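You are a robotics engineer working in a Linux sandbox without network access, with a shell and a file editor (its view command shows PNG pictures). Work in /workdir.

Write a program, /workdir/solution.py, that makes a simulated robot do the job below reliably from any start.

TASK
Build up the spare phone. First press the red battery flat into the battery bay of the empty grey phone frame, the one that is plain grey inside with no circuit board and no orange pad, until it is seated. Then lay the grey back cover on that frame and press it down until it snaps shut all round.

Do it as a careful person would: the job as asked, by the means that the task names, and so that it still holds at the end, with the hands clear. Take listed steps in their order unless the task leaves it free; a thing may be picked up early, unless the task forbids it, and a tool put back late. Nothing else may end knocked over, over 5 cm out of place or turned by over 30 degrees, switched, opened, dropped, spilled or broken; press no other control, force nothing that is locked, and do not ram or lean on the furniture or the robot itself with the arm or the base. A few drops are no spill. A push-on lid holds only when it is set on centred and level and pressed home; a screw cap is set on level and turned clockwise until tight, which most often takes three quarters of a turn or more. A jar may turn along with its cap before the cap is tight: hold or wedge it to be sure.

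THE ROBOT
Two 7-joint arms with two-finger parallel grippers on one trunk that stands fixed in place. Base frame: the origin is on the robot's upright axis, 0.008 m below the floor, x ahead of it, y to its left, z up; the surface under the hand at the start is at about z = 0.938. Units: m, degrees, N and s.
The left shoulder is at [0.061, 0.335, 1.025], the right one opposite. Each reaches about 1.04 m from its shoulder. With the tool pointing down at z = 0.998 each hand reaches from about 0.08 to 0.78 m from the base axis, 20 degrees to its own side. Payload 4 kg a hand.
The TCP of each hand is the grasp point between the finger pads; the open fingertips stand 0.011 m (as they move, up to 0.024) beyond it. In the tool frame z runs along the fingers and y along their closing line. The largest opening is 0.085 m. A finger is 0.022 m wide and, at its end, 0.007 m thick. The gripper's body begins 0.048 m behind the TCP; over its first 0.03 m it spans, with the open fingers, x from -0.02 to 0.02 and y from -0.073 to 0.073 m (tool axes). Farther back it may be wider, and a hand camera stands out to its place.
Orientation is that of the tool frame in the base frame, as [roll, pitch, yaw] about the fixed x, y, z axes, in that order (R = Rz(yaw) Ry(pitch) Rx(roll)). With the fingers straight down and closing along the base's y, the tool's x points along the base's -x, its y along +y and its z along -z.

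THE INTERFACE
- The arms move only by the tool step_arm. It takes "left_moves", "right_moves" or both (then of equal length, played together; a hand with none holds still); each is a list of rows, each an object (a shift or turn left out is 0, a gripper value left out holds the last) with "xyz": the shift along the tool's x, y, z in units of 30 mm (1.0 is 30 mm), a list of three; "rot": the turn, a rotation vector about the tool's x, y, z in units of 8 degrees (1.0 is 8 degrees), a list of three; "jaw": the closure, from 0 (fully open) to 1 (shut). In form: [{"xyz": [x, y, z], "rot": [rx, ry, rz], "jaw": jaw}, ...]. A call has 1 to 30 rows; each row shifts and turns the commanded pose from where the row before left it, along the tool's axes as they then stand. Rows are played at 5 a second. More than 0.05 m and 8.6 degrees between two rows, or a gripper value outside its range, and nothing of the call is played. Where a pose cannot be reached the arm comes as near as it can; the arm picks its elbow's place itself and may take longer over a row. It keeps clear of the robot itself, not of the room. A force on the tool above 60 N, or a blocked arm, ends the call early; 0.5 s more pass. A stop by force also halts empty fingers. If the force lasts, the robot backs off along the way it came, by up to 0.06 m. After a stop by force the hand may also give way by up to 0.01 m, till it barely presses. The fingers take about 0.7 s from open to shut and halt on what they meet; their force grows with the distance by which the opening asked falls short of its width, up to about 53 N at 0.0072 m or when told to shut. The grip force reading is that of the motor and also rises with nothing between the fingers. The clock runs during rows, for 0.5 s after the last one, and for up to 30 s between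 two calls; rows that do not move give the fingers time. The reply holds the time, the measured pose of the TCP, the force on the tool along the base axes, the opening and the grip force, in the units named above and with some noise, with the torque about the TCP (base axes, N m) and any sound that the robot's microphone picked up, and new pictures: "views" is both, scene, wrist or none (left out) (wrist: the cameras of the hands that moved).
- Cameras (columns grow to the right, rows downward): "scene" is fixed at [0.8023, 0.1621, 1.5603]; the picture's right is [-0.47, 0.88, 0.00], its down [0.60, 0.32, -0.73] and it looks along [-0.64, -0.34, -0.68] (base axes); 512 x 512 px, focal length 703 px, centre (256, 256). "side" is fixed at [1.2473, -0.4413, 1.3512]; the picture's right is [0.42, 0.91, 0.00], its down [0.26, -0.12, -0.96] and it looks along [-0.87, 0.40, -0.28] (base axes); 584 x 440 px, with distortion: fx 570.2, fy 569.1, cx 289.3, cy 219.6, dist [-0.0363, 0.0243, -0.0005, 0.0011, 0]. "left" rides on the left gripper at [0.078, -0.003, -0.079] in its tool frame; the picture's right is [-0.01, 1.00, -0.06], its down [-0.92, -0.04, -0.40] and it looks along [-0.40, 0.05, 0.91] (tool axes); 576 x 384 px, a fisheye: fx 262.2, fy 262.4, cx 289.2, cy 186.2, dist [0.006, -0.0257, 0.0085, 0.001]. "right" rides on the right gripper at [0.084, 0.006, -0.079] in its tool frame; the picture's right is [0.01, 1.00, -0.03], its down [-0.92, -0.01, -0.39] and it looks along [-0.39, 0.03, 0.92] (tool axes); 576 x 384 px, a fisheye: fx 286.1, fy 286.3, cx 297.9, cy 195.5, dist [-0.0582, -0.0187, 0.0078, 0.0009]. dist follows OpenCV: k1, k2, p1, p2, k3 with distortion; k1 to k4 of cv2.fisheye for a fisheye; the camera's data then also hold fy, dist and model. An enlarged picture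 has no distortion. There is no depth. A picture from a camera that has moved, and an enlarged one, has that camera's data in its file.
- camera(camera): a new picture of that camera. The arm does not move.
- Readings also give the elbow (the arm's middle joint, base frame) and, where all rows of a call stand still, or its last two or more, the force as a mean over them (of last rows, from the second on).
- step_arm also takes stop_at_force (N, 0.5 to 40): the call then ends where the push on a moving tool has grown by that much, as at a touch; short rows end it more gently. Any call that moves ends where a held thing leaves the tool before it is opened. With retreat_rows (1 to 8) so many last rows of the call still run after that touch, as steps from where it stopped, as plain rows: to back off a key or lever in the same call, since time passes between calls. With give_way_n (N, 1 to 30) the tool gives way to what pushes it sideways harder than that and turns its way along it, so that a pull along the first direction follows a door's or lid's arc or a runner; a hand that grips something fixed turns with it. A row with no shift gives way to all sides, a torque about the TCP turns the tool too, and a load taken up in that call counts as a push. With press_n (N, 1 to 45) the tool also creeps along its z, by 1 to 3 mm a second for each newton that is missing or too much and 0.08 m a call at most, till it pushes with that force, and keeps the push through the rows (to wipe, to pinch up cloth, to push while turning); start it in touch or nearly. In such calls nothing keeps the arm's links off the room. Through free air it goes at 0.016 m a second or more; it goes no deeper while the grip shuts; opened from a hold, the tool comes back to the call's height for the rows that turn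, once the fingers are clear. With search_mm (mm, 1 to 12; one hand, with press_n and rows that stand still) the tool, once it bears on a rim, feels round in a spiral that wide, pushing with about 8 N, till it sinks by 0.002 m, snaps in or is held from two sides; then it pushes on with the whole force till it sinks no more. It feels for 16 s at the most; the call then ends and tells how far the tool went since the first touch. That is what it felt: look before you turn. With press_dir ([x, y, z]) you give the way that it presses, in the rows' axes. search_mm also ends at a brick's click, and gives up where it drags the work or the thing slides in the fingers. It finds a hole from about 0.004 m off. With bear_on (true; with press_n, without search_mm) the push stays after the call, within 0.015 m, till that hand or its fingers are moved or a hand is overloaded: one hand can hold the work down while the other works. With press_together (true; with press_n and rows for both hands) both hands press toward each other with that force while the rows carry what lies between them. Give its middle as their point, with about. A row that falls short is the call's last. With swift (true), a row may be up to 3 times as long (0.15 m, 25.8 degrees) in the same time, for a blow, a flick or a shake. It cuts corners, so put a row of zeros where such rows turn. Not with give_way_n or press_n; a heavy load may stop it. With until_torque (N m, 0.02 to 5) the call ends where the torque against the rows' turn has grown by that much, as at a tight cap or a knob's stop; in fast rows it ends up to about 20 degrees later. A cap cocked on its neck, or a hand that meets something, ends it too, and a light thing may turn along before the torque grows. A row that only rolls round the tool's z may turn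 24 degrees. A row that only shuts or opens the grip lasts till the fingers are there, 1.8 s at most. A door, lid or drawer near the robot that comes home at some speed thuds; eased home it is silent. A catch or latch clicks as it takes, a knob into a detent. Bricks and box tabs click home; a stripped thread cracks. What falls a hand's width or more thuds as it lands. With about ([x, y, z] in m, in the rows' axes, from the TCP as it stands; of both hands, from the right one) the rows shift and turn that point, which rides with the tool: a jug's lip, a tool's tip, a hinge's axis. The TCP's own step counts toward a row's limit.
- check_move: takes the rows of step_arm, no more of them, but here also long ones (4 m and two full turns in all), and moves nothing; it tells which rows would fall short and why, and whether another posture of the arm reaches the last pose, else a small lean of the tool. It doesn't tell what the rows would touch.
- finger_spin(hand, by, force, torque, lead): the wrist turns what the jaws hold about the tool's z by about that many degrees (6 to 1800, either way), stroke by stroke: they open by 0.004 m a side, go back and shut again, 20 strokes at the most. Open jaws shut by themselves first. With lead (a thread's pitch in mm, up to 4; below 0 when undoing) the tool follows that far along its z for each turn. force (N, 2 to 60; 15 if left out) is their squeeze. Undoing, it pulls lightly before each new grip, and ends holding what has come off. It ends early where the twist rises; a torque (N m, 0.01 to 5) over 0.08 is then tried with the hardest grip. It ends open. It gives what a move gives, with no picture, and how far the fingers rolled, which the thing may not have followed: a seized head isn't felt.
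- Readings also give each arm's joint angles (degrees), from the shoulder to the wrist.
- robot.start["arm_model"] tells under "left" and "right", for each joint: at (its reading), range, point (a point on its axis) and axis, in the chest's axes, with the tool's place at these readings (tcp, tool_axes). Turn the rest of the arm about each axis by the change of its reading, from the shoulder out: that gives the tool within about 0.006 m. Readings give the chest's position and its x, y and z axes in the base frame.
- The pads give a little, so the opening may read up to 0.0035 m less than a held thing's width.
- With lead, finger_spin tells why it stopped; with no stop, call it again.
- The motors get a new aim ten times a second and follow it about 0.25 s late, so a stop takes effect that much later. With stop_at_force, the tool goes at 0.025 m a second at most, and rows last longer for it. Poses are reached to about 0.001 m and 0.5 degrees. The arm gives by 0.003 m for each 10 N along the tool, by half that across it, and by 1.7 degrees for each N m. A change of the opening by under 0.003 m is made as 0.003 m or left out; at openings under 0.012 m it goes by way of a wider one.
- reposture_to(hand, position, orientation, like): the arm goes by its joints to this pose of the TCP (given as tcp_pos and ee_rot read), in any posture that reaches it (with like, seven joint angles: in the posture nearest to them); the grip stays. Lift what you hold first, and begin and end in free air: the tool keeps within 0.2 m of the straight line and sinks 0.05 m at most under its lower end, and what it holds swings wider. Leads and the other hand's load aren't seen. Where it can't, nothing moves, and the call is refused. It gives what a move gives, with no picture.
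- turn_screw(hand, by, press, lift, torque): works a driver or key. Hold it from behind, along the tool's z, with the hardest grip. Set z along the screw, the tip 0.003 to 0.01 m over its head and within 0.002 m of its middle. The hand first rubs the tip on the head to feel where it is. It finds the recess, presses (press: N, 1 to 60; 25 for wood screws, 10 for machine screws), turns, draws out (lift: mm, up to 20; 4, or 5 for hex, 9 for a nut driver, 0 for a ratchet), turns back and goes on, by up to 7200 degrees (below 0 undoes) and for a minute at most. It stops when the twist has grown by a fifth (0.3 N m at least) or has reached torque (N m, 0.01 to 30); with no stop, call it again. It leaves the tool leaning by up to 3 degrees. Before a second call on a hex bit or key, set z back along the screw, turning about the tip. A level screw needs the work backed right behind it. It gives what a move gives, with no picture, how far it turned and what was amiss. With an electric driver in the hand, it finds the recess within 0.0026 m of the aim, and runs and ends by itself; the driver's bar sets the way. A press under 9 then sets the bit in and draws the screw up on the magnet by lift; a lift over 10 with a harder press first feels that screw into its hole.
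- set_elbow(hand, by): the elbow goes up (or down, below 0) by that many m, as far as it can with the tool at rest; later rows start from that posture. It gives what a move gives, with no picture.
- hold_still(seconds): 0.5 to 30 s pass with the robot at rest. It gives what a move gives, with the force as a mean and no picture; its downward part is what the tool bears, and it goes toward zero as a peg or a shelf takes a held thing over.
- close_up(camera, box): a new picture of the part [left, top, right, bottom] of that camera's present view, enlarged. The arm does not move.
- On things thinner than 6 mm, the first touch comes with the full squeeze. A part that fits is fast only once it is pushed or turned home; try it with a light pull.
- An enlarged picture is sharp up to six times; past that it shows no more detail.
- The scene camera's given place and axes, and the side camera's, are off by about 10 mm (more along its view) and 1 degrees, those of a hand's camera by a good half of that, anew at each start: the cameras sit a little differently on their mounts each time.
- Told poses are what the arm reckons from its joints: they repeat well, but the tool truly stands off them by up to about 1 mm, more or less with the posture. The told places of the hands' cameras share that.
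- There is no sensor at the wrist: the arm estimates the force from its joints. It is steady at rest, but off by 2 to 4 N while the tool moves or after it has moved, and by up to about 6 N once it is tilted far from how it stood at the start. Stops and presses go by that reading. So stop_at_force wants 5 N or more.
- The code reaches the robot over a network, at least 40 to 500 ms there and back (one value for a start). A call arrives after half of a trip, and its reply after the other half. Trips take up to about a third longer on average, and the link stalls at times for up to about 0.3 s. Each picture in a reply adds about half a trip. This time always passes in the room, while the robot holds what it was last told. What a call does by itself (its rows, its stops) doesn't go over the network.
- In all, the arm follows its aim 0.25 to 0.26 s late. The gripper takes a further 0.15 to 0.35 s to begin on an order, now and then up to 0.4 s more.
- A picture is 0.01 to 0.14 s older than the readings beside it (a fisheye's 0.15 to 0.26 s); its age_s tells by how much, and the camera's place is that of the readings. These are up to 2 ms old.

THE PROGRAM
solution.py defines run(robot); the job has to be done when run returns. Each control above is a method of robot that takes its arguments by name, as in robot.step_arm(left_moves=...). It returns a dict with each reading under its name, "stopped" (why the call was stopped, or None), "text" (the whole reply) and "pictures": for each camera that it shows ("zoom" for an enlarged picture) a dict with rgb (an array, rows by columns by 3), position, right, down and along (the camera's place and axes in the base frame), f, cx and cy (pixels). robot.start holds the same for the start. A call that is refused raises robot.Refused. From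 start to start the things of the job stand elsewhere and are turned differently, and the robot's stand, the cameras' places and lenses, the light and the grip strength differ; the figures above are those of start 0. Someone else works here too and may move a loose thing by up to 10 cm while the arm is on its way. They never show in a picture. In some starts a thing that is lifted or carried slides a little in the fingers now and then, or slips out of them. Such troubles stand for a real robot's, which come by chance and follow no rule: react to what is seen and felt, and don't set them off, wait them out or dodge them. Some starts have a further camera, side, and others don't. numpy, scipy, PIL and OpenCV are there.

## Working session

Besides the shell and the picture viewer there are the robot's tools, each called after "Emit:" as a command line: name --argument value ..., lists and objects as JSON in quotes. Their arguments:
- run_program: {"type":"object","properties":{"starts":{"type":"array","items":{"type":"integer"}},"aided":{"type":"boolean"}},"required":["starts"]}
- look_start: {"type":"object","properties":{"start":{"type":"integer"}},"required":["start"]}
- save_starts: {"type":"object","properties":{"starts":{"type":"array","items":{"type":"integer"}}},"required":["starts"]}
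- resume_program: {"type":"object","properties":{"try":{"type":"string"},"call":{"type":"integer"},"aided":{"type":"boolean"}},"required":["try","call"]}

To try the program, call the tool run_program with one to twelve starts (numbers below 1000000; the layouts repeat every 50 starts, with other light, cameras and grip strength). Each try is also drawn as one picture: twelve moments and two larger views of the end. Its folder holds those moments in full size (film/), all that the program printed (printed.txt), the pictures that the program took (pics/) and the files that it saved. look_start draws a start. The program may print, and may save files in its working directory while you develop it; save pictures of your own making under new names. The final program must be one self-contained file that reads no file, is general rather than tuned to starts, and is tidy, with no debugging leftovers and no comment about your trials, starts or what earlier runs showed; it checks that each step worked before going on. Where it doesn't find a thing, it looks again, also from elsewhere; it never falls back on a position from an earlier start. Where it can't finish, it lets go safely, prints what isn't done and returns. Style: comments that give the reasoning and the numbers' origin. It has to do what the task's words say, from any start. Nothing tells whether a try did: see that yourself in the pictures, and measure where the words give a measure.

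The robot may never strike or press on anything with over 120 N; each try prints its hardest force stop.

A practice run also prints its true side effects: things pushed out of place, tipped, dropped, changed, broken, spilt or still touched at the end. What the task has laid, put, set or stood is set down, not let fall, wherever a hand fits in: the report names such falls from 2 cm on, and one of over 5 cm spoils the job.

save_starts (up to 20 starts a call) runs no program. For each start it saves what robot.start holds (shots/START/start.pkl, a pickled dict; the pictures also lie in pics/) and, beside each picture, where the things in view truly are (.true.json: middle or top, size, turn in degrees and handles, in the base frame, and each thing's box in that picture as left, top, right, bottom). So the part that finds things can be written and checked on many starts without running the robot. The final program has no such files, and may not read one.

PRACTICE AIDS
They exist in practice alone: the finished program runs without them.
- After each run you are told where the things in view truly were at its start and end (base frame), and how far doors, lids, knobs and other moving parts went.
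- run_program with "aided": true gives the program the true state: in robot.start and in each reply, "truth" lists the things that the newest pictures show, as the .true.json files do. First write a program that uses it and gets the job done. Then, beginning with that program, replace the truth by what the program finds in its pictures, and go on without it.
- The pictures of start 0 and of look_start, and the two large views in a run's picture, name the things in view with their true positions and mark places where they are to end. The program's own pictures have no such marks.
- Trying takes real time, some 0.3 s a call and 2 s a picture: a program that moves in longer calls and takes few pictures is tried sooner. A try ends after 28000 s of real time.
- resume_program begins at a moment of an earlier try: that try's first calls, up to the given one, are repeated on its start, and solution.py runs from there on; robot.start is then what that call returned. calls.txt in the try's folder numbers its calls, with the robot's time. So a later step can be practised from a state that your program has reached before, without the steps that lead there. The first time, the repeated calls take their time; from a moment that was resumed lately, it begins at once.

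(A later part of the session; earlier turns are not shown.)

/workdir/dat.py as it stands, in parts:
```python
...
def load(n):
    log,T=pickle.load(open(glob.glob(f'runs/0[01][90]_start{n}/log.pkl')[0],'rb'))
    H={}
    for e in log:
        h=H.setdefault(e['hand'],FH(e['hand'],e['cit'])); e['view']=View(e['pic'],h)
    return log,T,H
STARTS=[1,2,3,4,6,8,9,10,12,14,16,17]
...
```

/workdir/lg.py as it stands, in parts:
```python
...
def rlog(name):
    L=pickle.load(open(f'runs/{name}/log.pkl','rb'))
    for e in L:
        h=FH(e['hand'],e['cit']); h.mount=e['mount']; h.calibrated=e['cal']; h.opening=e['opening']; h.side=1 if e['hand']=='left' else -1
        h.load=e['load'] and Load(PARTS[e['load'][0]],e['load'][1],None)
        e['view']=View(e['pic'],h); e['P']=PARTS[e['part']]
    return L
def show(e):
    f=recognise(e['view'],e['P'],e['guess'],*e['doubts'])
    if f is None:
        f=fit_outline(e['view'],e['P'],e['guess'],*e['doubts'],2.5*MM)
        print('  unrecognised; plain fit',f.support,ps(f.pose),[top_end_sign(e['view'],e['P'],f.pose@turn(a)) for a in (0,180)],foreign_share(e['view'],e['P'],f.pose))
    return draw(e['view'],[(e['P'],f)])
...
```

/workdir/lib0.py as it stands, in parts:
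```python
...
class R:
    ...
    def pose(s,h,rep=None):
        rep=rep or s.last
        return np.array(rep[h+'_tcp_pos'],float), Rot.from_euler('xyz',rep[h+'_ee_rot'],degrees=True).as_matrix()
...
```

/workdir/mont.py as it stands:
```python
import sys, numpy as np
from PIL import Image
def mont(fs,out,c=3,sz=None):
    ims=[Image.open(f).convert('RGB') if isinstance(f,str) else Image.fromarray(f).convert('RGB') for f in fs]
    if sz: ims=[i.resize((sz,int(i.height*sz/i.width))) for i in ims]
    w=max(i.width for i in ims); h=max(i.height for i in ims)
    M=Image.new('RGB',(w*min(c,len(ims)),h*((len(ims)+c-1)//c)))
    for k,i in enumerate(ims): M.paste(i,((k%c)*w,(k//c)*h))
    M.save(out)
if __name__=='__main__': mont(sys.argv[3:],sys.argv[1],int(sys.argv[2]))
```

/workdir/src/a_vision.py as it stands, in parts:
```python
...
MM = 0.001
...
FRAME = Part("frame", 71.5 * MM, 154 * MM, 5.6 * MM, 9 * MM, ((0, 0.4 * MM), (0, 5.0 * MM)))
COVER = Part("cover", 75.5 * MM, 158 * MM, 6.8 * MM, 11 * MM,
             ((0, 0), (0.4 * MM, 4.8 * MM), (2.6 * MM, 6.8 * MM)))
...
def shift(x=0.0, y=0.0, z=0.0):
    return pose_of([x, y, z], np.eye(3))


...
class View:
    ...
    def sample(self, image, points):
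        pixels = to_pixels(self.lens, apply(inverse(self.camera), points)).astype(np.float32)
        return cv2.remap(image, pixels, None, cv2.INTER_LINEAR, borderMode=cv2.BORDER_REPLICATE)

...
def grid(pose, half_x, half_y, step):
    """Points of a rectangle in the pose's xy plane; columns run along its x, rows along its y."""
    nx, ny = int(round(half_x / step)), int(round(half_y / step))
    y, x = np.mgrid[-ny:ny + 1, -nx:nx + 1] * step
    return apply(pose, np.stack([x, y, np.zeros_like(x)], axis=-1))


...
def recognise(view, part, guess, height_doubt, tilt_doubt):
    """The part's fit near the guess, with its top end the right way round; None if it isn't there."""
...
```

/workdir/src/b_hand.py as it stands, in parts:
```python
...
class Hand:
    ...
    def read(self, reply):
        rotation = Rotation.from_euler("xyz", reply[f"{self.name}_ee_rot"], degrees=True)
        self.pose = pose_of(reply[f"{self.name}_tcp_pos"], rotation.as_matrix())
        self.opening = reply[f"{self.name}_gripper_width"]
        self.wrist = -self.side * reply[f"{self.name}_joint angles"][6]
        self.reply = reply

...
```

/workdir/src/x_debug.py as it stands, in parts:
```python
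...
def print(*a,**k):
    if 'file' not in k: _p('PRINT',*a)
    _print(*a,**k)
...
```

View /tmp/m.png

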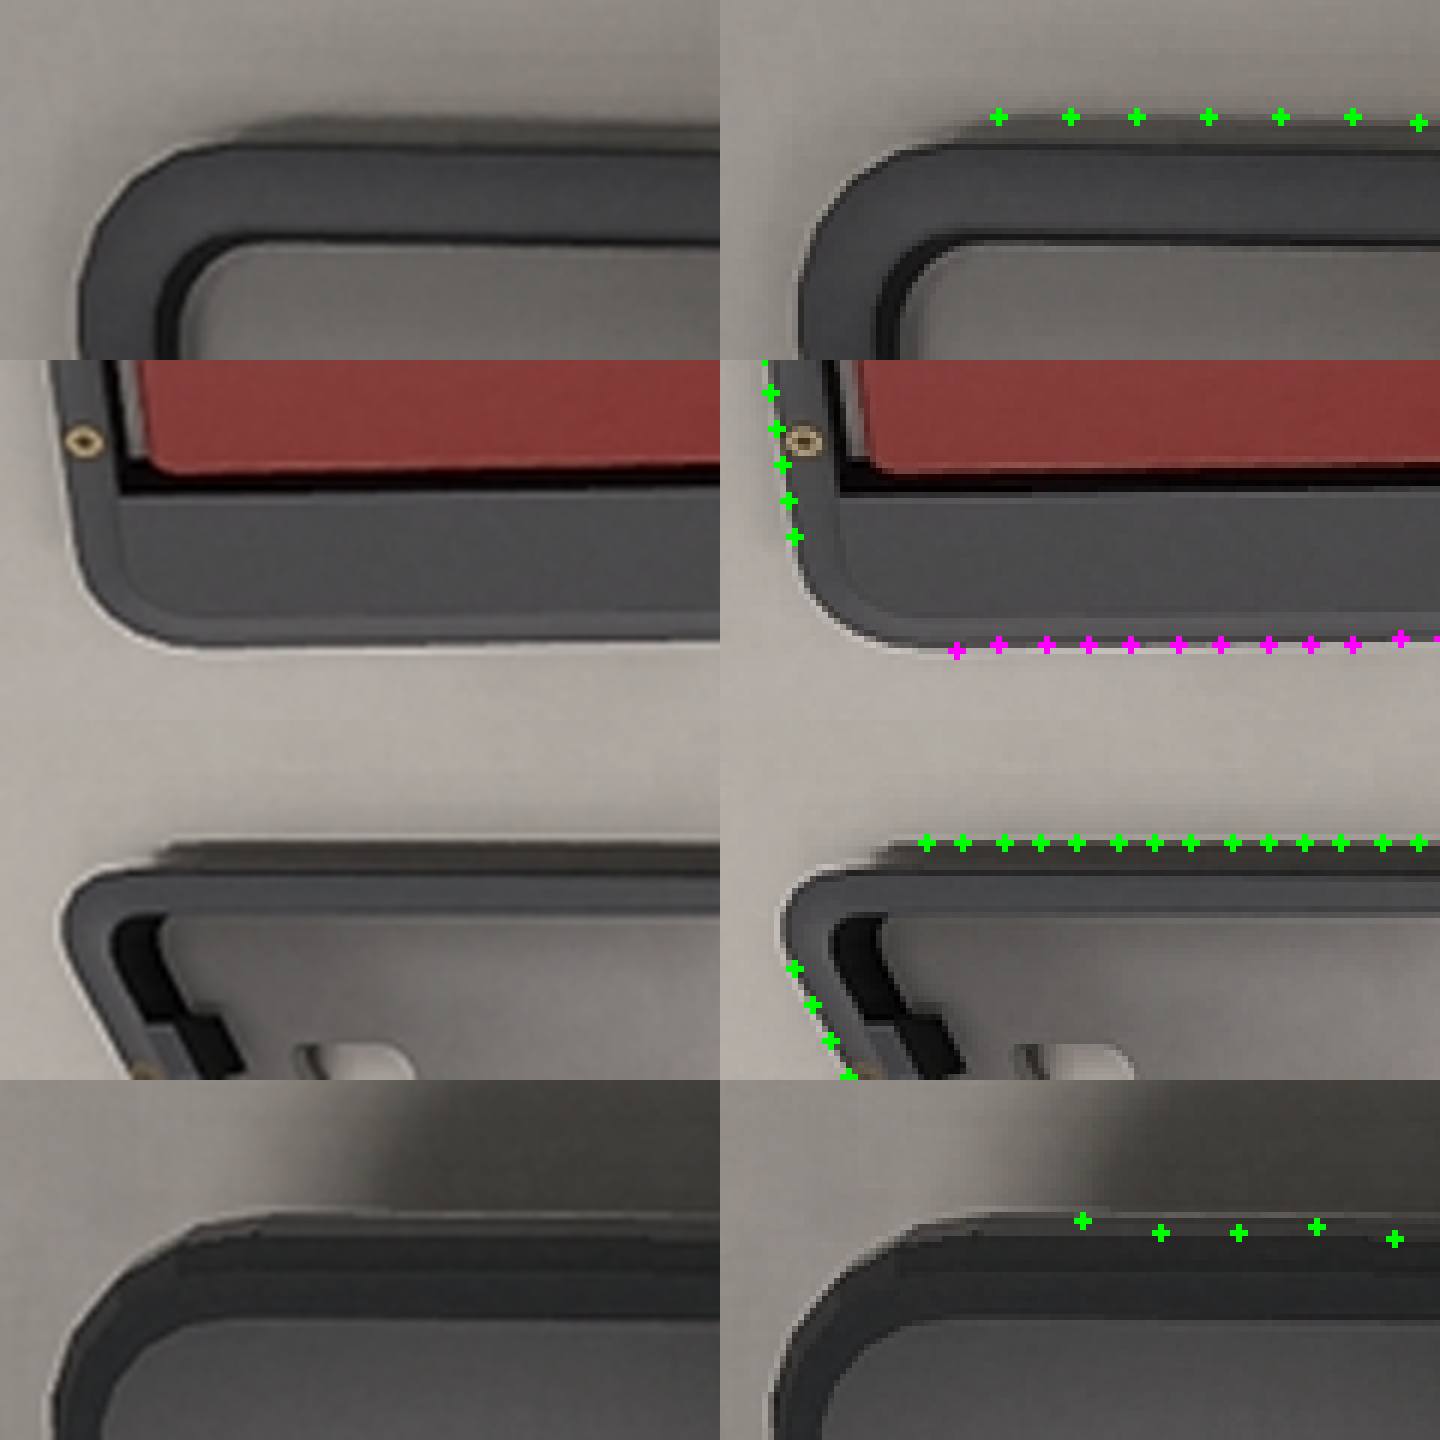

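```bash
cd /workdir; cat t9.py | head -40; python3 - <<'E'
exec(open('dat.py').read())
log,T,H=load(3)
for e in log: print({k:(v if isinstance(v,(str,int,float,tuple)) else type(v).__name__) for k,v in e.items()})
print(pickle.load(open('mounts.pkl','rb')).keys())
E
```

```text
from dat import *
ims=[];M={}
for n in STARTS:
    log,T,H=load(n)
    for h,part in (('left',BATTERY),('right',COVER)):
        E=[e for e in log if e['hand']==h]
        t0=time.time()
        fits=[recognise(e['view'],part,e['guess'],0.01,1.0) for e in E if e['tag']=='cal']
        s='%2d %-5s %s'%(n,h,[f and round(f.support,2) for f in fits])
        g=[e for e in E if e['tag']=='cal'][0]['guess']
        m,p,r=solve_mount([f for f in fits if f],g[2,3]); H[h].mount=m; H[h].calibrated=True; M[n,h]=m
        s+=' m %s %s res %.2f d %s %.1fs'%(np.round(m[:3,3]*1e3,1),np.degrees(Rotation.from_matrix(m[:3,:3]).as_rotvec()),r*1e3,np.round((p-g)[:2,3]*1e3,1),time.time()-t0)
        for e in E:
            if e['tag'] in('side','over'):
                f=recognise(e['view'],FRAME,e['guess'],0.0005,0.15)
                if f: d=inverse(e['guess'])@f.pose; s+=' | %.2f %s %.2f'%(f.support,np.round(d[:3,3]*1e3,2),yaw_of(d))
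                else:
                    s+=' | None'; ims.append(cv2.resize(draw(e['view'],[(FRAME,fit_outline(e['view'],FRAME,e['guess'],0.0005,0.15,0.0025))]),(360,360),interpolation=cv2.INTER_AREA))
        print(s.replace('np.float64',''))
mont(ims[:12],'pics/m.png',4); pickle.dump(M,open('mounts.pkl','wb'))
{'tag': 'survey', 'hand': 'left', 'pic': 'dict', 'opening': 0.085, 'cit': 'ndarray', 'guess': 'NoneType', 'view': 'View'}
{'tag': 'cand', 'hand': 'left', 'pic': 'dict', 'opening': 0.085, 'cit': 'ndarray', 'guess': 'ndarray', 'view': 'View'}
{'tag': 'cand', 'hand': 'left', 'pic': 'dict', 'opening': 0.085, 'cit': 'ndarray', 'guess': 'ndarray', 'view': 'View'}
{'tag': 'cand', 'hand': 'left', 'pic': 'dict', 'opening': 0.085, 'cit': 'ndarray', 'guess': 'ndarray', 'view': 'View'}
{'tag': 'cand', 'hand': 'left', 'pic': 'dict', 'opening': 0.085, 'cit': 'ndarray', 'guess': 'ndarray', 'view': 'View'}
{'tag': 'cand', 'hand': 'left', 'pic': 'dict', 'opening': 0.085, 'cit': 'ndarray', 'guess': 'ndarray', 'view': 'View'}
{'tag': 'bcand', 'hand': 'left', 'pic': 'dict', 'opening': 0.085, 'cit': 'ndarray', 'guess': 'ndarray', 'view': 'View'}
{'tag': 'survey', 'hand': 'right', 'pic': 'dict', 'opening': 0.085, 'cit': 'ndarray', 'guess': 'NoneType', 'view': 'View'}
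{'tag': 'cand', 'hand': 'right', 'pic': 'dict', 'opening': 0.085, 'cit': 'ndarray', 'guess': 'ndarray', 'view': 'View'}
{'tag': 'cand', 'hand': 'right', 'pic': 'dict', 'opening': 0.085, 'cit': 'ndarray', 'guess': 'ndarray', 'view': 'View'}
{'tag': 'cand', 'hand': 'right', 'pic': 'dict', 'opening': 0.085, 'cit': 'ndarray', 'guess': 'ndarray', 'view': 'View'}
{'tag': 'cand', 'hand': 'right', 'pic': 'dict', 'opening': 0.085, 'cit': 'ndarray', 'guess': 'ndarray', 'view': 'View'}
{'tag': 'cand', 'hand': 'right', 'pic': 'dict', 'opening': 0.085, 'cit': 'ndarray', 'guess': 'ndarray', 'view': 'View'}
{'tag': 'bcand', 'hand': 'right', 'pic': 'dict', 'opening': 0.085, 'cit': 'ndarray', 'guess': 'ndarray', 'view': 'View'}
{'tag': 'near', 'hand': 'left', 'pic': 'dict', 'opening': 0.085, 'cit': 'ndarray', 'guess': 'NoneType', 'view': 'View'}
{'tag': 'cal', 'hand': 'left', 'pic': 'dict', 'opening': 0.085, 'cit': 'ndarray', 'guess': 'ndarray', 'view': 'View'}
{'tag': 'cal', 'hand': 'left', 'pic': 'dict', 'opening': 0.085, 'cit': 'ndarray', 'guess': 'ndarray', 'view': 'View'}
{'tag': 'cal', 'hand': 'left', 'pic': 'dict', 'opening': 0.085, 'cit': 'ndarray', 'guess': 'ndarray', 'view': 'View'}
{'tag': 'cal', 'hand': 'left', 'pic': 'dict', 'opening': 0.085, 'cit': 'ndarray', 'guess': 'ndarray', 'view': 'View'}
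{'tag': 'side', 'hand': 'left', 'pic': 'dict', 'opening': 0.085, 'cit': 'ndarray', 'guess': 'ndarray', 'view': 'View'}
{'tag': 'over', 'hand': 'left', 'pic': 'dict', 'opening': 0.085, 'cit': 'ndarray', 'guess': 'ndarray', 'view': 'View'}
{'tag': 'near', 'hand': 'right', 'pic': 'dict', 'opening': 0.085, 'cit': 'ndarray', 'guess': 'NoneType', 'view': 'View'}
{'tag': 'cal', 'hand': 'right', 'pic': 'dict', 'opening': 0.085, 'cit': 'ndarray', 'guess': 'ndarray', 'view': 'View'}
{'tag': 'cal', 'hand': 'right', 'pic': 'dict', 'opening': 0.085, 'cit': 'ndarray', 'guess': 'ndarray', 'view': 'View'}
{'tag': 'cal', 'hand': 'right', 'pic': 'dict', 'opening': 0.085, 'cit': 'ndarray', 'guess': 'ndarray', 'view': 'View'}
{'tag': 'cal', 'hand': 'right', 'pic': 'dict', 'opening': 0.085, 'cit': 'ndarray', 'guess': 'ndarray', 'view': 'View'}
dict_keys([(1, 'left'), (1, 'right'), (2, 'left'), (2, 'right'), (3, 'left'), (3, 'right'), (4, 'left'), (4, 'right'), (6, 'left'), (6, 'right'), (8, 'left'), (8, 'right'), (9, 'left'), (9, 'right'), (10, 'left'), (10, 'right'), (12, 'left'), (12, 'right'), (14, 'left'), (14, 'right'), (16, 'left'), (16, 'right'), (17, 'left'), (17, 'right')])
```

```bash
cd /workdir; cat > t12.py <<'E'
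exec(open('lg.py').read().split("if __name__")[0])
M=pickle.load(open('mounts.pkl','rb'))
ims=[];ims2=[];D=[]
for n in STARTS:
    log,T,H=load(n)
    for h in H: H[h].mount=M[n,h]; H[h].calibrated=True
    got=0;gc=0
    for e in log:
        if e['tag'] in('side','over'):
            f=recognise(e['view'],FRAME,e['guess'],0.0005,0.15)
            if f and e['tag']=='over' and not got:
                got=1
                ims.append(np.clip(e['view'].sample(e['view'].rgb,grid(f.pose@shift(z=5.6*MM),42*MM,84*MM,0.33*MM))*190,0,255).astype(np.uint8)[::-1])
        if e['tag']=='cal' and e['hand']=='right':
            gc+=1
            if gc==2:
                f=recognise(e['view'],COVER,e['guess'],0.0005,0.15)
                if f: ims2.append(np.clip(e['view'].sample(e['view'].rgb,grid(f.pose@shift(z=6.8*MM),42*MM,84*MM,0.33*MM))*190,0,255).astype(np.uint8)[::-1])
mont(ims,'/tmp/m.png',6);mont(ims2,'/tmp/m2.png',6)
E
python3 t12.py
```

```text
(no output)
```

View /tmp/m.png

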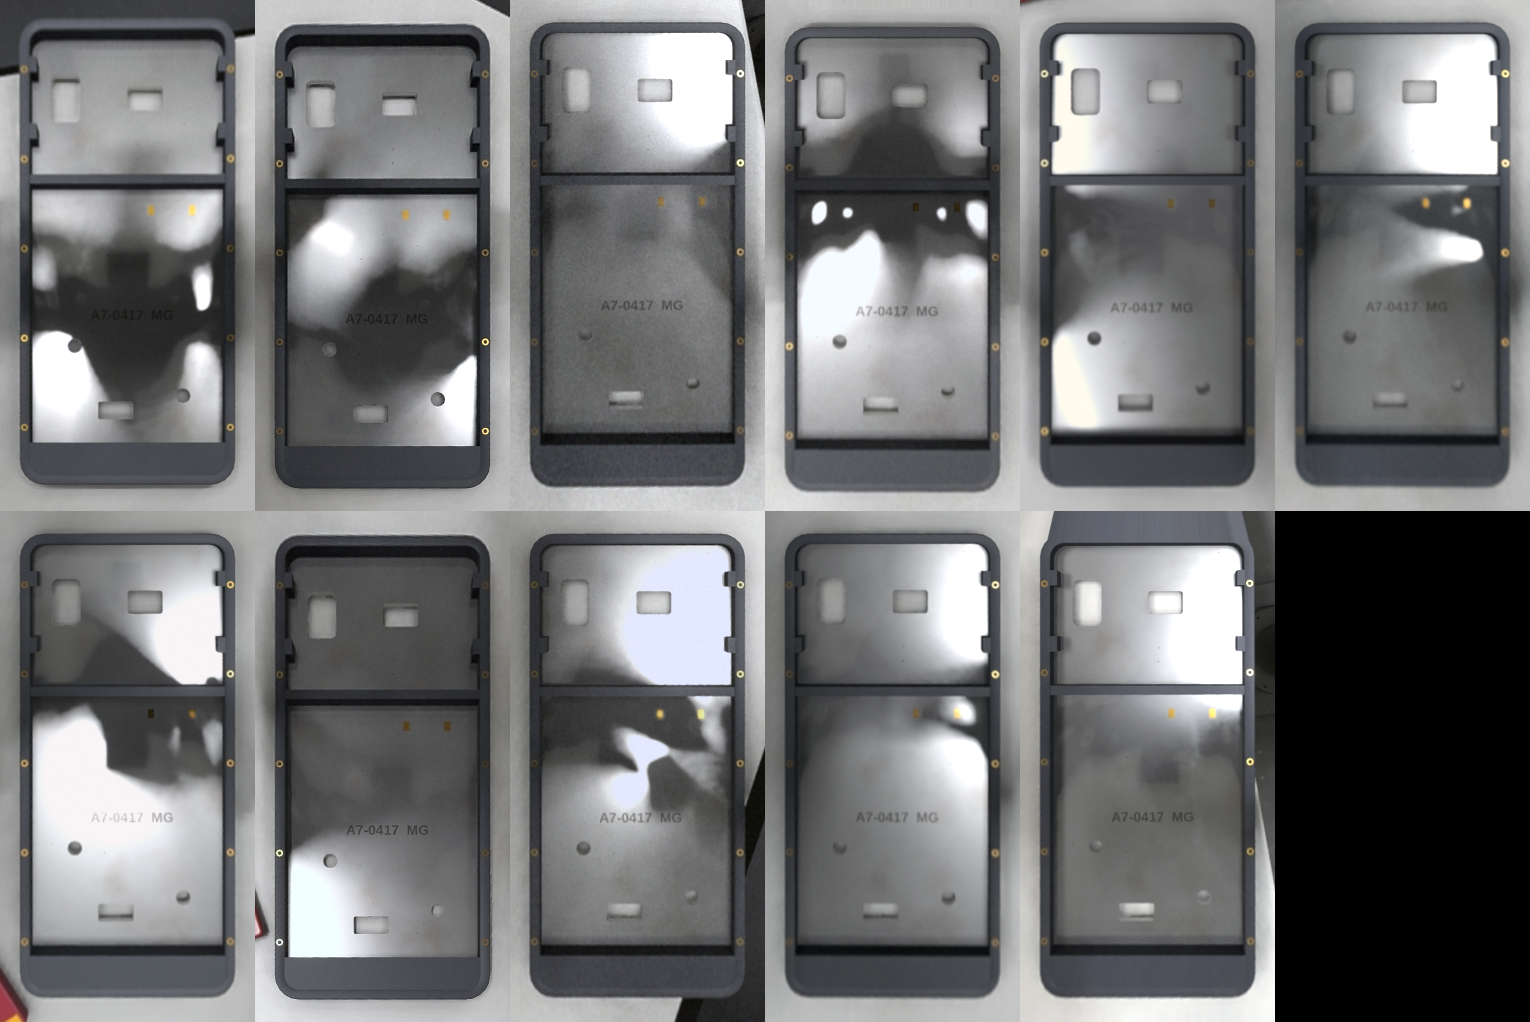

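View /tmp/m2.png

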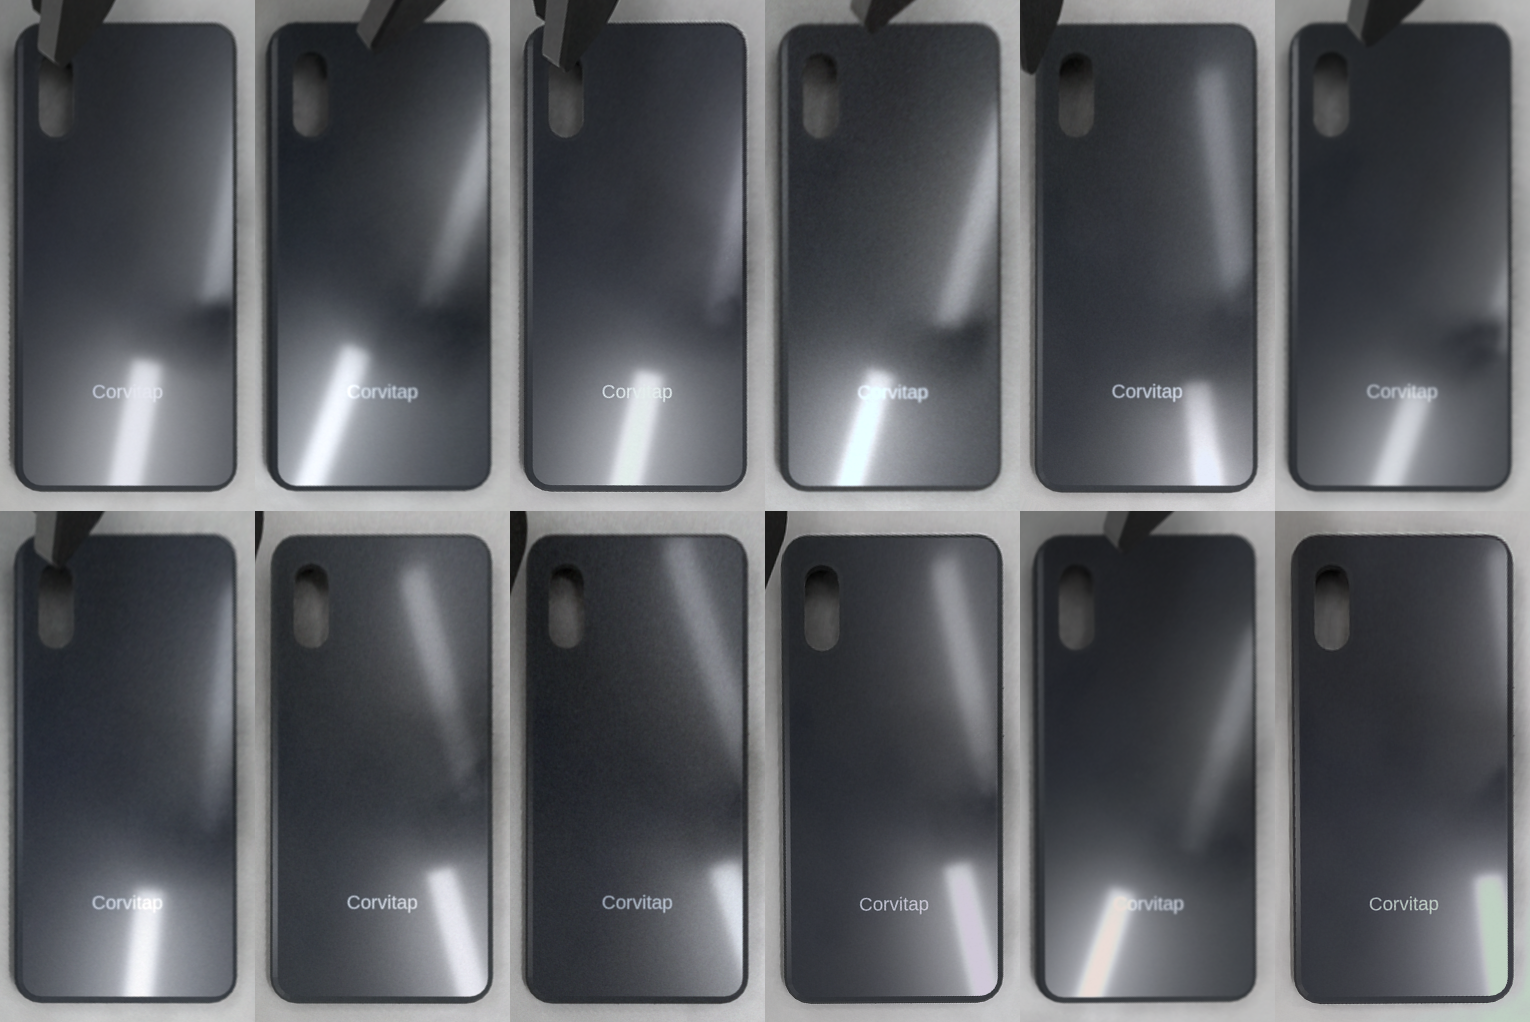

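```bash
cd /workdir; grep -v finger_room runs/012_start2/dbg.txt | grep -v choose | sed -n 14,110p | cut -c1-230
```

```text
   7.2    not recognised: log 7
   7.2 sight  left cover [532.00 -55.60 924.70 y114.00 t0.00] 2.00 -> None
   7.2    not recognised: log 8
   7.2 sight  left cover [677.00 -128.10 951.30 y168.00 t0.00] 2.00 -> None
  19.6 sight  right cover [528.40 -249.40 924.48 y15.00 t0.00] 2.00 -> Fit(1.00 [528.18 -248.07 926.18 y-164.70 t0.65])
  26.5 > calibrate  left frame
  29.5 sight  left frame [486.77 -77.78 922.11 y113.45 t1.00] -> Fit(1.00 [485.35 -81.69 924.47 y113.45 t1.17])
  33.5 sight  left frame [485.35 -81.69 924.47 y113.45 t1.17] -> Fit(1.00 [490.55 -82.82 926.13 y113.43 t1.23])
  37.6 sight  left frame [490.55 -82.82 926.13 y113.43 t1.23] -> Fit(1.00 [491.24 -78.14 926.67 y113.47 t1.09])
  41.7 sight  left frame [491.24 -78.14 926.67 y113.47 t1.09] -> Fit(1.00 [486.09 -76.29 924.74 y113.44 t0.96])
  41.7 free_place  fingertips [486.09 -76.29 924.74 y113.44 t0.96] 22.00  -> [462.09 -12.29 924.74 y113.44 t0.96]
  50.9 touch left 45.00 -> 2.76
  52.7 mount [ 4.7   4.92 -0.15] [ 0.43 -0.99 -0.22] ([487.79 -79.63 927.50 y113.20 t0.00] 0.06)
  55.5 sight  left frame [487.79 -79.63 927.50 y113.20 t0.00] -> Fit(1.00 [487.84 -79.60 927.73 y113.22 t0.12])
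  55.5 > pick  left battery -90 Fit(1.00 [487.84 -79.60 927.73 y113.22 t0.12])
  58.6 sight  left battery [530.43 81.86 923.61 y84.97 t1.34] -> Fit(1.00 [531.50 80.18 927.42 y84.66 t0.10])
  66.5 touch left 16.00 -> 0.53
  71.6 > lay  left battery
  71.6 > carry  left [454.98 -3.00 927.77 y113.22 t0.12]
  74.7    #45 step_arm  [0.4706, 0.0133, 0.9735] [-0.1, -1.0, -0.6] 0.058 [53.3, 32.7, 27.1, 78.0, -15.0, 72.6, -42.8] ['stopped in row 5 (left hand): the held thing left the tool; the commanded pose is now the measured one']
  74.7 PRINT Looking again: the left hand did not get there (stopped in row 5 (left hand): the held thing left the tool; the commanded pose is now the measured one).
  74.7 > release  left
  78.8 > survey 
  88.4 sight  left frame [487.69 -78.06 927.50 y114.00 t0.00] 2.00 -> Fit(1.00 [487.88 -79.59 927.60 y113.19 t0.07])
  88.4 sight  left battery [495.19 41.94 927.50 y96.00 t0.00] 2.00 -> Fit(1.00 [497.97 42.33 925.84 y97.29 t0.42])
  88.4 sight  right cover [527.60 -248.00 924.45 y15.00 t0.00] 2.00 -> Fit(0.97 [529.65 -248.29 925.68 y-164.90 t0.51])
 103.0 sight  left frame [487.88 -79.59 927.60 y113.19 t0.07] -> Fit(1.00 [488.14 -79.35 927.29 y113.19 t0.09])
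 103.0 > pick  left battery -90 Fit(1.00 [488.14 -79.35 927.29 y113.19 t0.09])
 105.6 sight  left battery [497.97 42.33 925.84 y97.29 t0.42] -> Fit(1.00 [496.77 42.79 927.34 y97.20 t0.13])
 113.0 touch left 16.00 -> 0.20
 118.1 > lay  left battery
 118.1 > carry  left [455.31 -2.74 927.36 y113.19 t0.09]
 119.6    #67 step_arm  [0.4966, 0.043, 0.9731] [0.7, -0.8, -0.6] 0.058 [47.9, 33.2, 25.1, 76.8, -13.6, 72.9, -29.7] ['stopped in row 3 (left hand): the held thing left the tool; the commanded pose is now the measured one']
 119.6 PRINT Looking again: the left hand did not get there (stopped in row 3 (left hand): the held thing left the tool; the commanded pose is now the measured one).
 119.6 > release  left
 123.5 > survey 
 132.7 sight  left frame [486.77 -80.03 927.50 y114.00 t0.00] 2.00 -> Fit(1.00 [487.71 -79.48 927.58 y113.20 t0.06])
 132.7 sight  left battery [496.77 42.47 927.50 y96.00 t0.00] 2.00 -> Fit(1.00 [497.53 42.30 925.57 y97.43 t0.40])
 132.7 sight  right cover [529.50 -248.50 924.44 y15.00 t0.00] 2.00 -> Fit(0.97 [529.77 -248.26 926.20 y-164.89 t0.53])
 148.3 sight  left frame [487.71 -79.48 927.58 y113.20 t0.06] -> Fit(1.00 [487.69 -79.60 927.50 y113.21 t0.09])
 148.3 > pick  left battery -90 Fit(1.00 [487.69 -79.60 927.50 y113.21 t0.09])
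 151.0 sight  left battery [497.53 42.30 925.57 y97.43 t0.40] -> Fit(1.00 [496.57 42.72 927.54 y97.35 t0.15])
 158.5 touch left 16.00 -> 0.50
 163.7 > lay  left battery
 163.7 > carry  left [454.84 -2.99 927.55 y113.21 t0.09]
 167.1 check_load change [-0.91 -0.37 -0.35] [ 0.35 -0.06  0.27]
 167.1 sight  left frame [487.69 -79.60 927.50 y113.21 t0.09] -> Fit(1.00 [488.03 -79.70 927.32 y113.31 t0.02])
 167.1 > carry  left [506.07 -71.72 927.48 y113.21 t0.09]
 170.5 check_load change [-0.04 -0.06 -0.02] [0.01 0.09 0.1 ]
 177.7 touch left 8.00 -> 6.02
 177.7 lower  left [506.07 -71.72 927.48 y113.21 t0.09] 8.00 -> 5.43
 177.7 > release  left
 183.2 sight  left battery [506.08 -72.26 932.93 y113.12 t0.28] -> Fit(0.88 [505.55 -71.38 931.24 y113.12 t0.57])
 190.7 touch left 14.00 -> 6.80
 190.7 feel  left [505.55 -71.38 931.24 y113.12 t0.57] -90 -> 6.80
 190.7 > press  left battery -90
 193.4    #107 step_arm 20 [0.5061, -0.072, 0.9565] [-2.2, 2.6, 19.8] 0.0 [53.0, 44.3, 24.7, 59.2, -17.3, 78.9, -54.7] ['heard: snap']
 200.8 touch left 14.00 -> 5.70
 200.8 feel  left [505.55 -71.38 931.24 y113.12 t0.57] -90 -> 5.70
 202.6 PRINT The battery is pressed home.
 207.8 > calibrate  right frame
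 212.2 sight  right frame [487.69 -79.60 927.50 y113.21 t0.09] -> Fit(1.00 [485.76 -85.79 926.39 y113.23 t0.47])
 216.2 sight  right frame [485.76 -85.79 926.39 y113.23 t0.47] -> Fit(1.00 [481.67 -77.50 926.19 y113.31 t0.53])
 219.9 sight  right frame [481.67 -77.50 926.19 y113.31 t0.53] -> Fit(1.00 [488.10 -73.85 926.67 y113.31 t0.61])
 224.0 sight  right frame [488.10 -73.85 926.67 y113.31 t0.61] -> Fit(0.99 [493.91 -80.03 925.97 y113.26 t0.61])
 224.0 free_place  fingertips [493.91 -80.03 925.97 y113.26 t0.61] 22.00  -> [469.91 -16.03 925.97 y113.26 t0.61]
 233.0 touch right 45.00 -> 1.83
 234.8 mount [ 6.87  2.34 -0.89] [ 0.69 -0.26  0.11] ([487.51 -79.84 927.80 y113.08 t0.00] 0.05)
 239.0 sight  right frame [487.51 -79.84 927.80 y113.08 t0.00] -> Fit(1.00 [487.41 -79.88 927.83 y113.00 t0.03])
 239.0 > pick  right cover -90 Fit(1.00 [487.41 -79.88 927.83 y113.00 t0.03])
 244.3 sight  right cover [529.77 -248.26 926.20 y-164.89 t0.53] -> Fit(0.99 [526.70 -241.96 928.10 y-164.96 t0.31])
 252.0 touch right 16.00 -> 0.43
 257.2 > lay  right cover
 257.2 > carry  right [523.37 -164.62 927.83 y113.00 t0.03]
 260.6 check_load change [ 0.33  0.53 -0.23] [-0.11  0.41 -0.12]
 260.6 sight  right frame [487.41 -79.88 927.83 y113.00 t0.03] -> Fit(1.00 [488.60 -79.19 927.98 y112.94 t0.11])
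 260.6 > carry  right [487.41 -79.88 927.83 y113.00 t0.03]
 263.9 check_load change [0.04 0.02 0.02] [ 0.02  0.15 -0.01]
 270.7 touch right 8.00 -> 7.31
 270.7 lower  right [487.41 -79.88 927.83 y113.00 t0.03] 8.00 -> 5.62
 272.1 > carry  right [523.37 -164.62 927.83 y113.00 t0.03]
 273.8    #147 step_arm  [0.5172, -0.1488, 0.9575] [0.5, -1.8, -1.9] 0.0725 [32.9, 29.6, 18.8, 84.9, -10.6, 67.6, 11.0] ['stopped in row 5 (right hand): the held thing left the tool; the commanded pose is now the measured one']
 273.8 PRINT Looking again: the right hand did not get there (stopped in row 5 (right hand): the held thing left the tool; the commanded pose is now the measured one).
 273.8 > release  right
 277.9 > survey 
 286.4    not recognised: log 39
 286.4 sight  left frame [502.45 -114.03 927.50 y114.00 t0.00] 2.00 -> None
 286.4    not recognised: log 40
 286.4 sight  left frame [484.95 -74.03 927.50 y114.00 t0.00] 2.00 -> None
 286.4    not recognised: log 41
 286.4 sight  left frame [447.45 -96.53 927.50 y24.00 t0.00] 2.00 -> None
 286.4    not recognised: log 42
 286.4 sight  left frame [542.45 -96.53 927.50 y24.00 t0.00] 2.00 -> None
 286.4    not recognised: log 43
 286.4 sight  right frame [501.82 -114.12 927.80 y114.00 t0.00] 2.00 -> None
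 286.4    not recognised: log 44
 286.4 sight  right frame [484.32 -74.12 927.80 y117.00 t0.00] 2.00 -> None
```

```bash
cd /workdir; grep -v finger_room runs/012_start4/dbg.txt | grep -v choose | grep -v 'sight.*2.00 -> Fit' | cut -c1-210
```

```text
   0.0 > survey 
   4.0    #2 reposture_to  [0.4508, -0.1498, 1.203] [0.3, -0.8, 1.7] 0.0852 [22.4, 17.9, -3.4, 56.0, 1.0, 106.2, 150.2] []
  13.2 > calibrate  left frame
  16.1 sight  left frame [399.67 -58.29 921.29 y166.51 t0.51] -> Fit(1.00 [403.52 -58.12 921.39 y166.48 t0.70])
  20.2    not recognised: log 4
  20.2 sight  left frame [403.52 -58.12 921.39 y166.48 t0.70] -> None
  24.6 sight  left frame [461.49 -28.47 921.84 y167.29 t0.44] -> Fit(0.81 [462.45 -28.70 922.70 y167.05 t3.05])
  28.8    not recognised: log 7
  28.8 sight  left frame [462.45 -28.70 922.70 y167.05 t3.05] -> None
  28.8    not recognised: log 8
  28.8 sight  left frame [464.95 -31.20 925.73 y168.00 t0.00] 2.00 -> None
  28.8    not recognised: log 9
  28.8 sight  left frame [484.95 28.80 950.27 y171.00 t0.00] 2.00 -> None
  28.8    not recognised: log 10
  28.8 sight  left frame [479.95 -13.70 950.27 y168.00 t0.00] 2.00 -> None
  28.8    not recognised: log 11
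  28.8 sight  left frame [444.95 -126.20 925.73 y168.00 t0.00] 2.00 -> None
  28.8    not recognised: log 12
  28.8 sight  left frame [477.45 -156.20 944.14 y15.00 t0.00] 2.00 -> None
  28.8    not recognised: log 13
  28.8 sight  left frame [414.95 -71.20 919.59 y81.00 t0.00] 2.00 -> None
  28.8 PRINT Looking again: the frame is no longer where it was.
  28.8 > survey 
  53.4 > calibrate  left frame
  56.2 sight  left frame [461.39 -28.05 920.50 y167.19 t0.63] -> Fit(1.00 [464.02 -27.13 921.30 y167.21 t0.72])
  60.4 sight  left frame [464.02 -27.13 921.30 y167.21 t0.72] -> Fit(0.83 [462.11 -28.55 922.22 y167.21 t2.88])
  64.4    not recognised: log 19
  64.4 sight  left frame [462.11 -28.55 922.22 y167.21 t2.88] -> None
  64.4    not recognised: log 20
  64.4 sight  left frame [464.61 -31.05 925.78 y168.00 t0.00] 2.00 -> None
  64.4    not recognised: log 21
  64.4 sight  left frame [484.61 28.95 950.22 y171.00 t0.00] 2.00 -> None
  64.4    not recognised: log 22
  64.4 sight  left frame [479.61 -13.55 950.22 y168.00 t0.00] 2.00 -> None
  64.4    not recognised: log 23
  64.4 sight  left frame [444.61 -126.05 925.78 y168.00 t0.00] 2.00 -> None
  64.4    not recognised: log 24
  64.4 sight  left frame [472.11 -121.05 944.11 y9.00 t0.00] 2.00 -> None
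  64.4    not recognised: log 25
  64.4 sight  left frame [414.61 -71.05 919.66 y81.00 t0.00] 2.00 -> None
  64.4 PRINT Looking again: the frame is no longer where it was.
  64.4 > survey 
  82.3    #50 reposture_to  [0.4506, 0.1501, 1.2033] [-0.4, 0.1, 1.2] 0.0852 [23.0, 17.9, -2.5, 56.0, 0.6, 106.3, 150.3] []
  96.1 > calibrate  left frame
  98.9 sight  left frame [461.43 -27.85 920.63 y167.19 t0.62] -> Fit(1.00 [464.00 -26.83 921.42 y167.23 t0.72])
 103.1 sight  left frame [464.00 -26.83 921.42 y167.23 t0.72] -> Fit(0.91 [462.37 -26.84 919.05 y167.26 t0.39])
 107.1    not recognised: log 31
 107.1 sight  left frame [462.37 -26.84 919.05 y167.26 t0.39] -> None
 107.1    not recognised: log 32
 107.1 sight  left frame [464.87 -31.84 926.00 y168.00 t0.00] 2.00 -> None
 107.1    not recognised: log 33
 107.1 sight  left frame [484.87 28.16 950.00 y171.00 t0.00] 2.00 -> None
 107.1    not recognised: log 34
 107.1 sight  left frame [479.87 -14.34 950.00 y165.00 t0.00] 2.00 -> None
 107.1    not recognised: log 35
 107.1 sight  left frame [439.87 -126.84 919.99 y165.00 t0.00] 2.00 -> None
 107.1    not recognised: log 36
 107.1 sight  left frame [414.87 -69.34 919.99 y81.00 t0.00] 2.00 -> None
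 107.1    not recognised: log 37
 107.1 sight  left frame [457.37 -74.34 932.00 y168.00 t0.00] 2.00 -> None
 107.1 PRINT Looking again: the frame is no longer where it was.
 107.1 > survey 
 131.3 > calibrate  left frame
 134.2 sight  left frame [461.12 -28.12 920.39 y167.20 t0.63] -> Fit(1.00 [464.11 -26.94 921.28 y167.23 t0.71])
 138.4 sight  left frame [464.11 -26.94 921.28 y167.23 t0.71] -> Fit(0.92 [462.12 -26.96 919.09 y167.25 t0.34])
 142.6    not recognised: log 43
 142.6 sight  left frame [462.12 -26.96 919.09 y167.25 t0.34] -> None
 142.6    not recognised: log 44
 142.6 sight  left frame [464.62 -31.96 926.00 y168.00 t0.00] 2.00 -> None
 142.6    not recognised: log 45
 142.6 sight  left frame [484.62 28.04 950.00 y171.00 t0.00] 2.00 -> None
 142.6    not recognised: log 46
 142.6 sight  left frame [479.62 -14.46 950.00 y165.00 t0.00] 2.00 -> None
 142.6    not recognised: log 47
 142.6 sight  left frame [447.12 -121.96 932.00 y168.00 t0.00] 2.00 -> None
 142.6    not recognised: log 48
 142.6 sight  left frame [414.62 -69.46 919.99 y81.00 t0.00] 2.00 -> None
 142.6    not recognised: log 49
 142.6 sight  left frame [477.12 -154.46 944.00 y15.00 t0.00] 2.00 -> None
 142.6 PRINT Looking again: the frame is no longer where it was.
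 142.6 > survey 
 160.6    #96 reposture_to  [0.45, 0.1497, 1.2032] [0.5, -1.6, -0.4] 0.0852 [23.5, 17.7, -1.7, 56.3, 0.5, 106.0, 150.2] []
 176.0 > calibrate  left frame
 178.8 sight  left frame [461.34 -27.48 920.86 y167.19 t0.65] -> Fit(1.00 [464.02 -27.00 921.26 y167.21 t0.70])
 183.0 sight  left frame [464.02 -27.00 921.26 y167.21 t0.70] -> Fit(0.87 [462.09 -27.40 922.29 y168.30 t2.53])
 187.2    not recognised: log 55
 187.2 sight  left frame [462.09 -27.40 922.29 y168.30 t2.53] -> None
 187.2    not recognised: log 56
 187.2 sight  left frame [464.59 -32.40 925.71 y168.00 t0.00] 2.00 -> None
 187.2    not recognised: log 57
 187.2 sight  left frame [484.59 27.60 950.29 y171.00 t0.00] 2.00 -> None
 194.6 sight  left frame [463.56 -29.96 923.20 y168.22 t2.11] -> Fit(0.88 [469.93 -31.34 923.28 y167.34 t4.17])
 194.6 free_place  fingertips [469.93 -31.34 923.28 y167.34 t4.17] 22.00  -> [533.93 -63.34 923.28 y167.34 t4.17]
 204.2 touch left 45.00 -> -2.18
 206.1 mount [-2.69 -2.27 -0.02] [-0.3   0.08 -0.96] ([464.54 -29.77 921.10 y168.28 t0.00] 0.12)
 207.9 sight  left frame [464.54 -29.77 921.10 y168.28 t0.00] -> Fit(1.00 [465.01 -30.23 921.12 y168.16 t0.15])
 207.9 > pick  left battery -90 Fit(1.00 [465.01 -30.23 921.12 y168.16 t0.15])
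 212.2 sight  left battery [481.30 96.64 920.77 y79.17 t0.71] -> Fit(1.00 [481.95 93.56 921.09 y80.10 t0.34])
 220.2 touch left 16.00 -> 0.10
 225.5 > lay  left battery
 225.5 > carry  left [546.59 -47.32 920.91 y168.16 t0.15]
 227.3    #133 step_arm  [0.5123, 0.0279, 0.9541] [0.6, 0.9, 0.5] 0.0572 [53.7, 39.1, 37.6, 73.8, -23.3, 74.9, -47.1] ['stopped in row 6 (left hand): the held thing left the tool; the commanded pose is now the 
 227.3 PRINT Looking again: the left hand did not get there (stopped in row 6 (left hand): the held thing left the tool; the commanded pose is now the measured one).
 227.3 > release  left
 231.6 > survey 
 254.7 sight  left battery [501.24 54.37 924.45 y105.45 t5.24] -> Fit(1.00 [500.39 54.36 925.29 y105.30 t5.09])
 254.7 > pick  left battery -90 None
 256.7 sight  left battery [500.39 54.36 925.29 y105.30 t5.09] -> Fit(1.00 [500.31 54.35 925.30 y105.32 t5.11])
 264.8 touch left 16.00 -> -0.10
 270.2 > lay  left battery
 270.2 > carry  left [546.40 -48.07 921.11 y168.28 t0.06]
 272.9    #154 step_arm  [0.5514, -0.0329, 0.9502] [0.1, -0.3, 0.2] 0.058 [50.7, 54.0, 42.6, 46.1, -31.6, 93.8, -99.9] ['stopped in row 11 (left hand): the held thing left the tool; the commanded pose is now th
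 272.9 PRINT Looking again: the left hand did not get there (stopped in row 11 (left hand): the held thing left the tool; the commanded pose is now the measured one).
 272.9 > release  left
 277.2 > survey 
 280.1    #157 step_arm  [0.5498, -0.0323, 1.078] [-0.5, 0.1, 1.2] 0.068 [36.5, 55.2, 0.2, 12.0, 0.1, 117.6, -114.6] ['left hand out of reach, approached as far as the arm can: row 4 (row 4: joint 6 at its end 
 281.2    #158 step_arm  [0.5493, -0.0314, 1.0799] [-0.6, 0.1, 1.4] 0.068 [36.4, 55.1, 0.2, 11.9, 0.1, 117.8, -114.6] ['left hand out of reach, approached as far as the arm can: row 1 (row 1: joint 6 at its end
 281.2 PRINT Looking again: the left hand did not get there (out of reach).
 281.2 > survey 
 304.1 sight  left frame [464.47 -30.52 921.51 y168.19 t0.24] -> Fit(1.00 [463.97 -29.28 921.21 y168.15 t0.07])
 304.1 > pick  left battery 90 Fit(1.00 [463.97 -29.28 921.21 y168.15 t0.07])
 306.6 sight  left battery [541.33 -39.83 920.60 y162.94 t0.65] -> Fit(1.00 [540.65 -38.38 921.07 y162.66 t0.47])
 313.9 touch left 16.00 -> 4.90
 313.9 PRINT Looking again: the fingers did not get down beside the battery.
 324.1 PRINT Not done: the battery is not pressed home.
 324.1 PRINT Not done: the cover is not pressed home.
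 324.1 cpu 29.548089553
```

```bash
cd /workdir; python3 - <<'E'
exec(open('lg.py').read().split("if __name__")[0])
L=rlog('012_start4'); L2=rlog('012_start2'); L1=rlog('012_start1')
print(len(L))
for n,LL in ((2,L2),(1,L1)):
  print([(i,e['t']) for i,e in enumerate(LL) if e['part']=='cover' and e['pose'] is None and e['doubts']==(0.004,3.0)][:12])
E
grep -v finger_room runs/012_start2/dbg.txt | grep -v 'choose\|recognised\|2.00 -> None' | sed -n '/^ 277.9/,$p' | head -12 | cut -c1-200;  grep -v finger_room runs/012_start1/dbg.txt | grep -v 'choose\|2.00 -> None' | sed -n '/^ 161.5/,$p' | head -32 | cut -c1-200
```

```text
72
[(48, 301.6), (49, 301.6), (50, 301.6), (51, 301.6), (52, 301.6), (53, 301.6), (54, 301.6), (64, 331.6), (65, 331.6), (66, 331.6), (67, 331.6), (68, 331.6)]
[(26, 180.9), (27, 180.9), (28, 180.9), (29, 180.9), (30, 180.9), (31, 180.9), (32, 180.9), (41, 208.2), (42, 208.2), (43, 208.2), (44, 208.2), (45, 208.2)]
 277.9 > survey 
 286.4 sight  right cover [501.82 -114.12 927.80 y114.00 t0.00] 2.00 -> Fit(0.99 [502.87 -112.73 929.52 y113.49 t4.40])
 301.6 sight  right cover [502.87 -112.73 929.52 y113.49 t4.40] -> None
 301.6 PRINT Looking again: the cover is no longer where it was.
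 301.6 > survey 
 316.6 sight  right cover [502.04 -112.34 927.80 y114.00 t0.00] 2.00 -> Fit(1.00 [502.92 -112.72 929.14 y113.49 t4.45])
 331.6 sight  right cover [502.92 -112.72 929.14 y113.49 t4.45] -> None
 331.6 PRINT Looking again: the cover is no longer where it was.
 331.6 > survey 
 345.1 sight  right cover [501.76 -112.13 927.80 y114.00 t0.00] 2.00 -> Fit(1.00 [503.11 -112.62 929.49 y113.49 t4.46])
 362.1 sight  right cover [503.11 -112.62 929.49 y113.49 t4.46] -> None
 362.1 PRINT Looking again: the cover is no longer where it was.
 161.5 touch right 8.00 -> 6.54
 161.5 lower  right [446.54 23.29 923.40 y81.52 t0.08] 8.00 -> 6.00
 162.9 > carry  right [460.11 114.33 923.44 y81.52 t0.08]
 165.0 check_load change [-0.05 -0.03 -0.03] [ 0.16 -0.15 -0.02]
 165.0 sight  right frame [446.54 23.29 923.40 y81.52 t0.08] -> Fit(0.99 [447.59 22.71 923.02 y81.67 t0.05])
 165.0 > carry  right [447.59 22.71 923.02 y81.67 t0.05]
 168.2 check_load change [0.08 0.03 0.06] [-0.05  0.3   0.03]
 175.2    #100 step_arm  [0.4476, 0.0228, 0.9386] [0.6, 0.6, 0.2] 0.0756 [63.0, 36.8, 36.4, 80.7, -22.5, 69.5, -32.7] ['heard: snap']
 175.2 touch right 8.00 -> 1.44
 175.2 lower  right [447.59 22.71 923.02 y81.67 t0.05] 8.00 -> 0.93
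 175.2 > release  right
 180.9    not recognised: log 26
 180.9 sight  right cover [447.76 22.91 924.03 y81.36 t0.18] -> None
 180.9    not recognised: log 27
 180.9    not recognised: log 28
 180.9    not recognised: log 29
 180.9    not recognised: log 30
 180.9    not recognised: log 31
 180.9    not recognised: log 32
 180.9 PRINT Looking again: the cover is no longer where it was.
 180.9 > survey 
 194.4    not recognised: log 33
 194.4    not recognised: log 34
 194.4    not recognised: log 35
 194.4    not recognised: log 36
 194.4    not recognised: log 37
 194.4    not recognised: log 38
 194.4    not recognised: log 39
 194.4 sight  right cover [447.59 21.35 923.10 y81.00 t0.00] 2.00 -> Fit(1.00 [448.84 23.76 924.67 y81.40 t0.22])
 208.2    not recognised: log 41
 208.2 sight  left cover [448.84 23.76 924.67 y81.40 t0.22] -> None
 208.2    not recognised: log 42
```

```bash
cd /workdir; python3 - <<'E'
exec(open('lg.py').read().split("if __name__")[0])
L=rlog('012_start4'); L2=rlog('012_start2'); L1=rlog('012_start1')
mont([show(e) for e in (L[6],L[7],L[71],L2[48],L1[26],L1[41])],'/tmp/m.png',3,500)
E
```

```text
  unrecognised; plain fit 0.9126984126984127 [462.86 -30.24 921.07 y167.22 t0.22] [0.7214506467183431, 0.39090315500895184] 0.00011625203441060219
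  unrecognised; plain fit 0.6166666666666667 [504.65 -111.98 926.67 y112.46 t4.50] [6.907040253281593, 0.26415053677434724] 0.10332541567695962
  unrecognised; plain fit 1.0 [448.68 22.97 923.59 y81.41 t2.37] [9.87557073434194, 0.20436298412581286] 0.14180522565320666
  unrecognised; plain fit 0.9906542056074766 [449.24 21.76 923.97 y81.47 t1.62] [8.903819446762403, 0.2053576560380558] 0.12327790973871734
```

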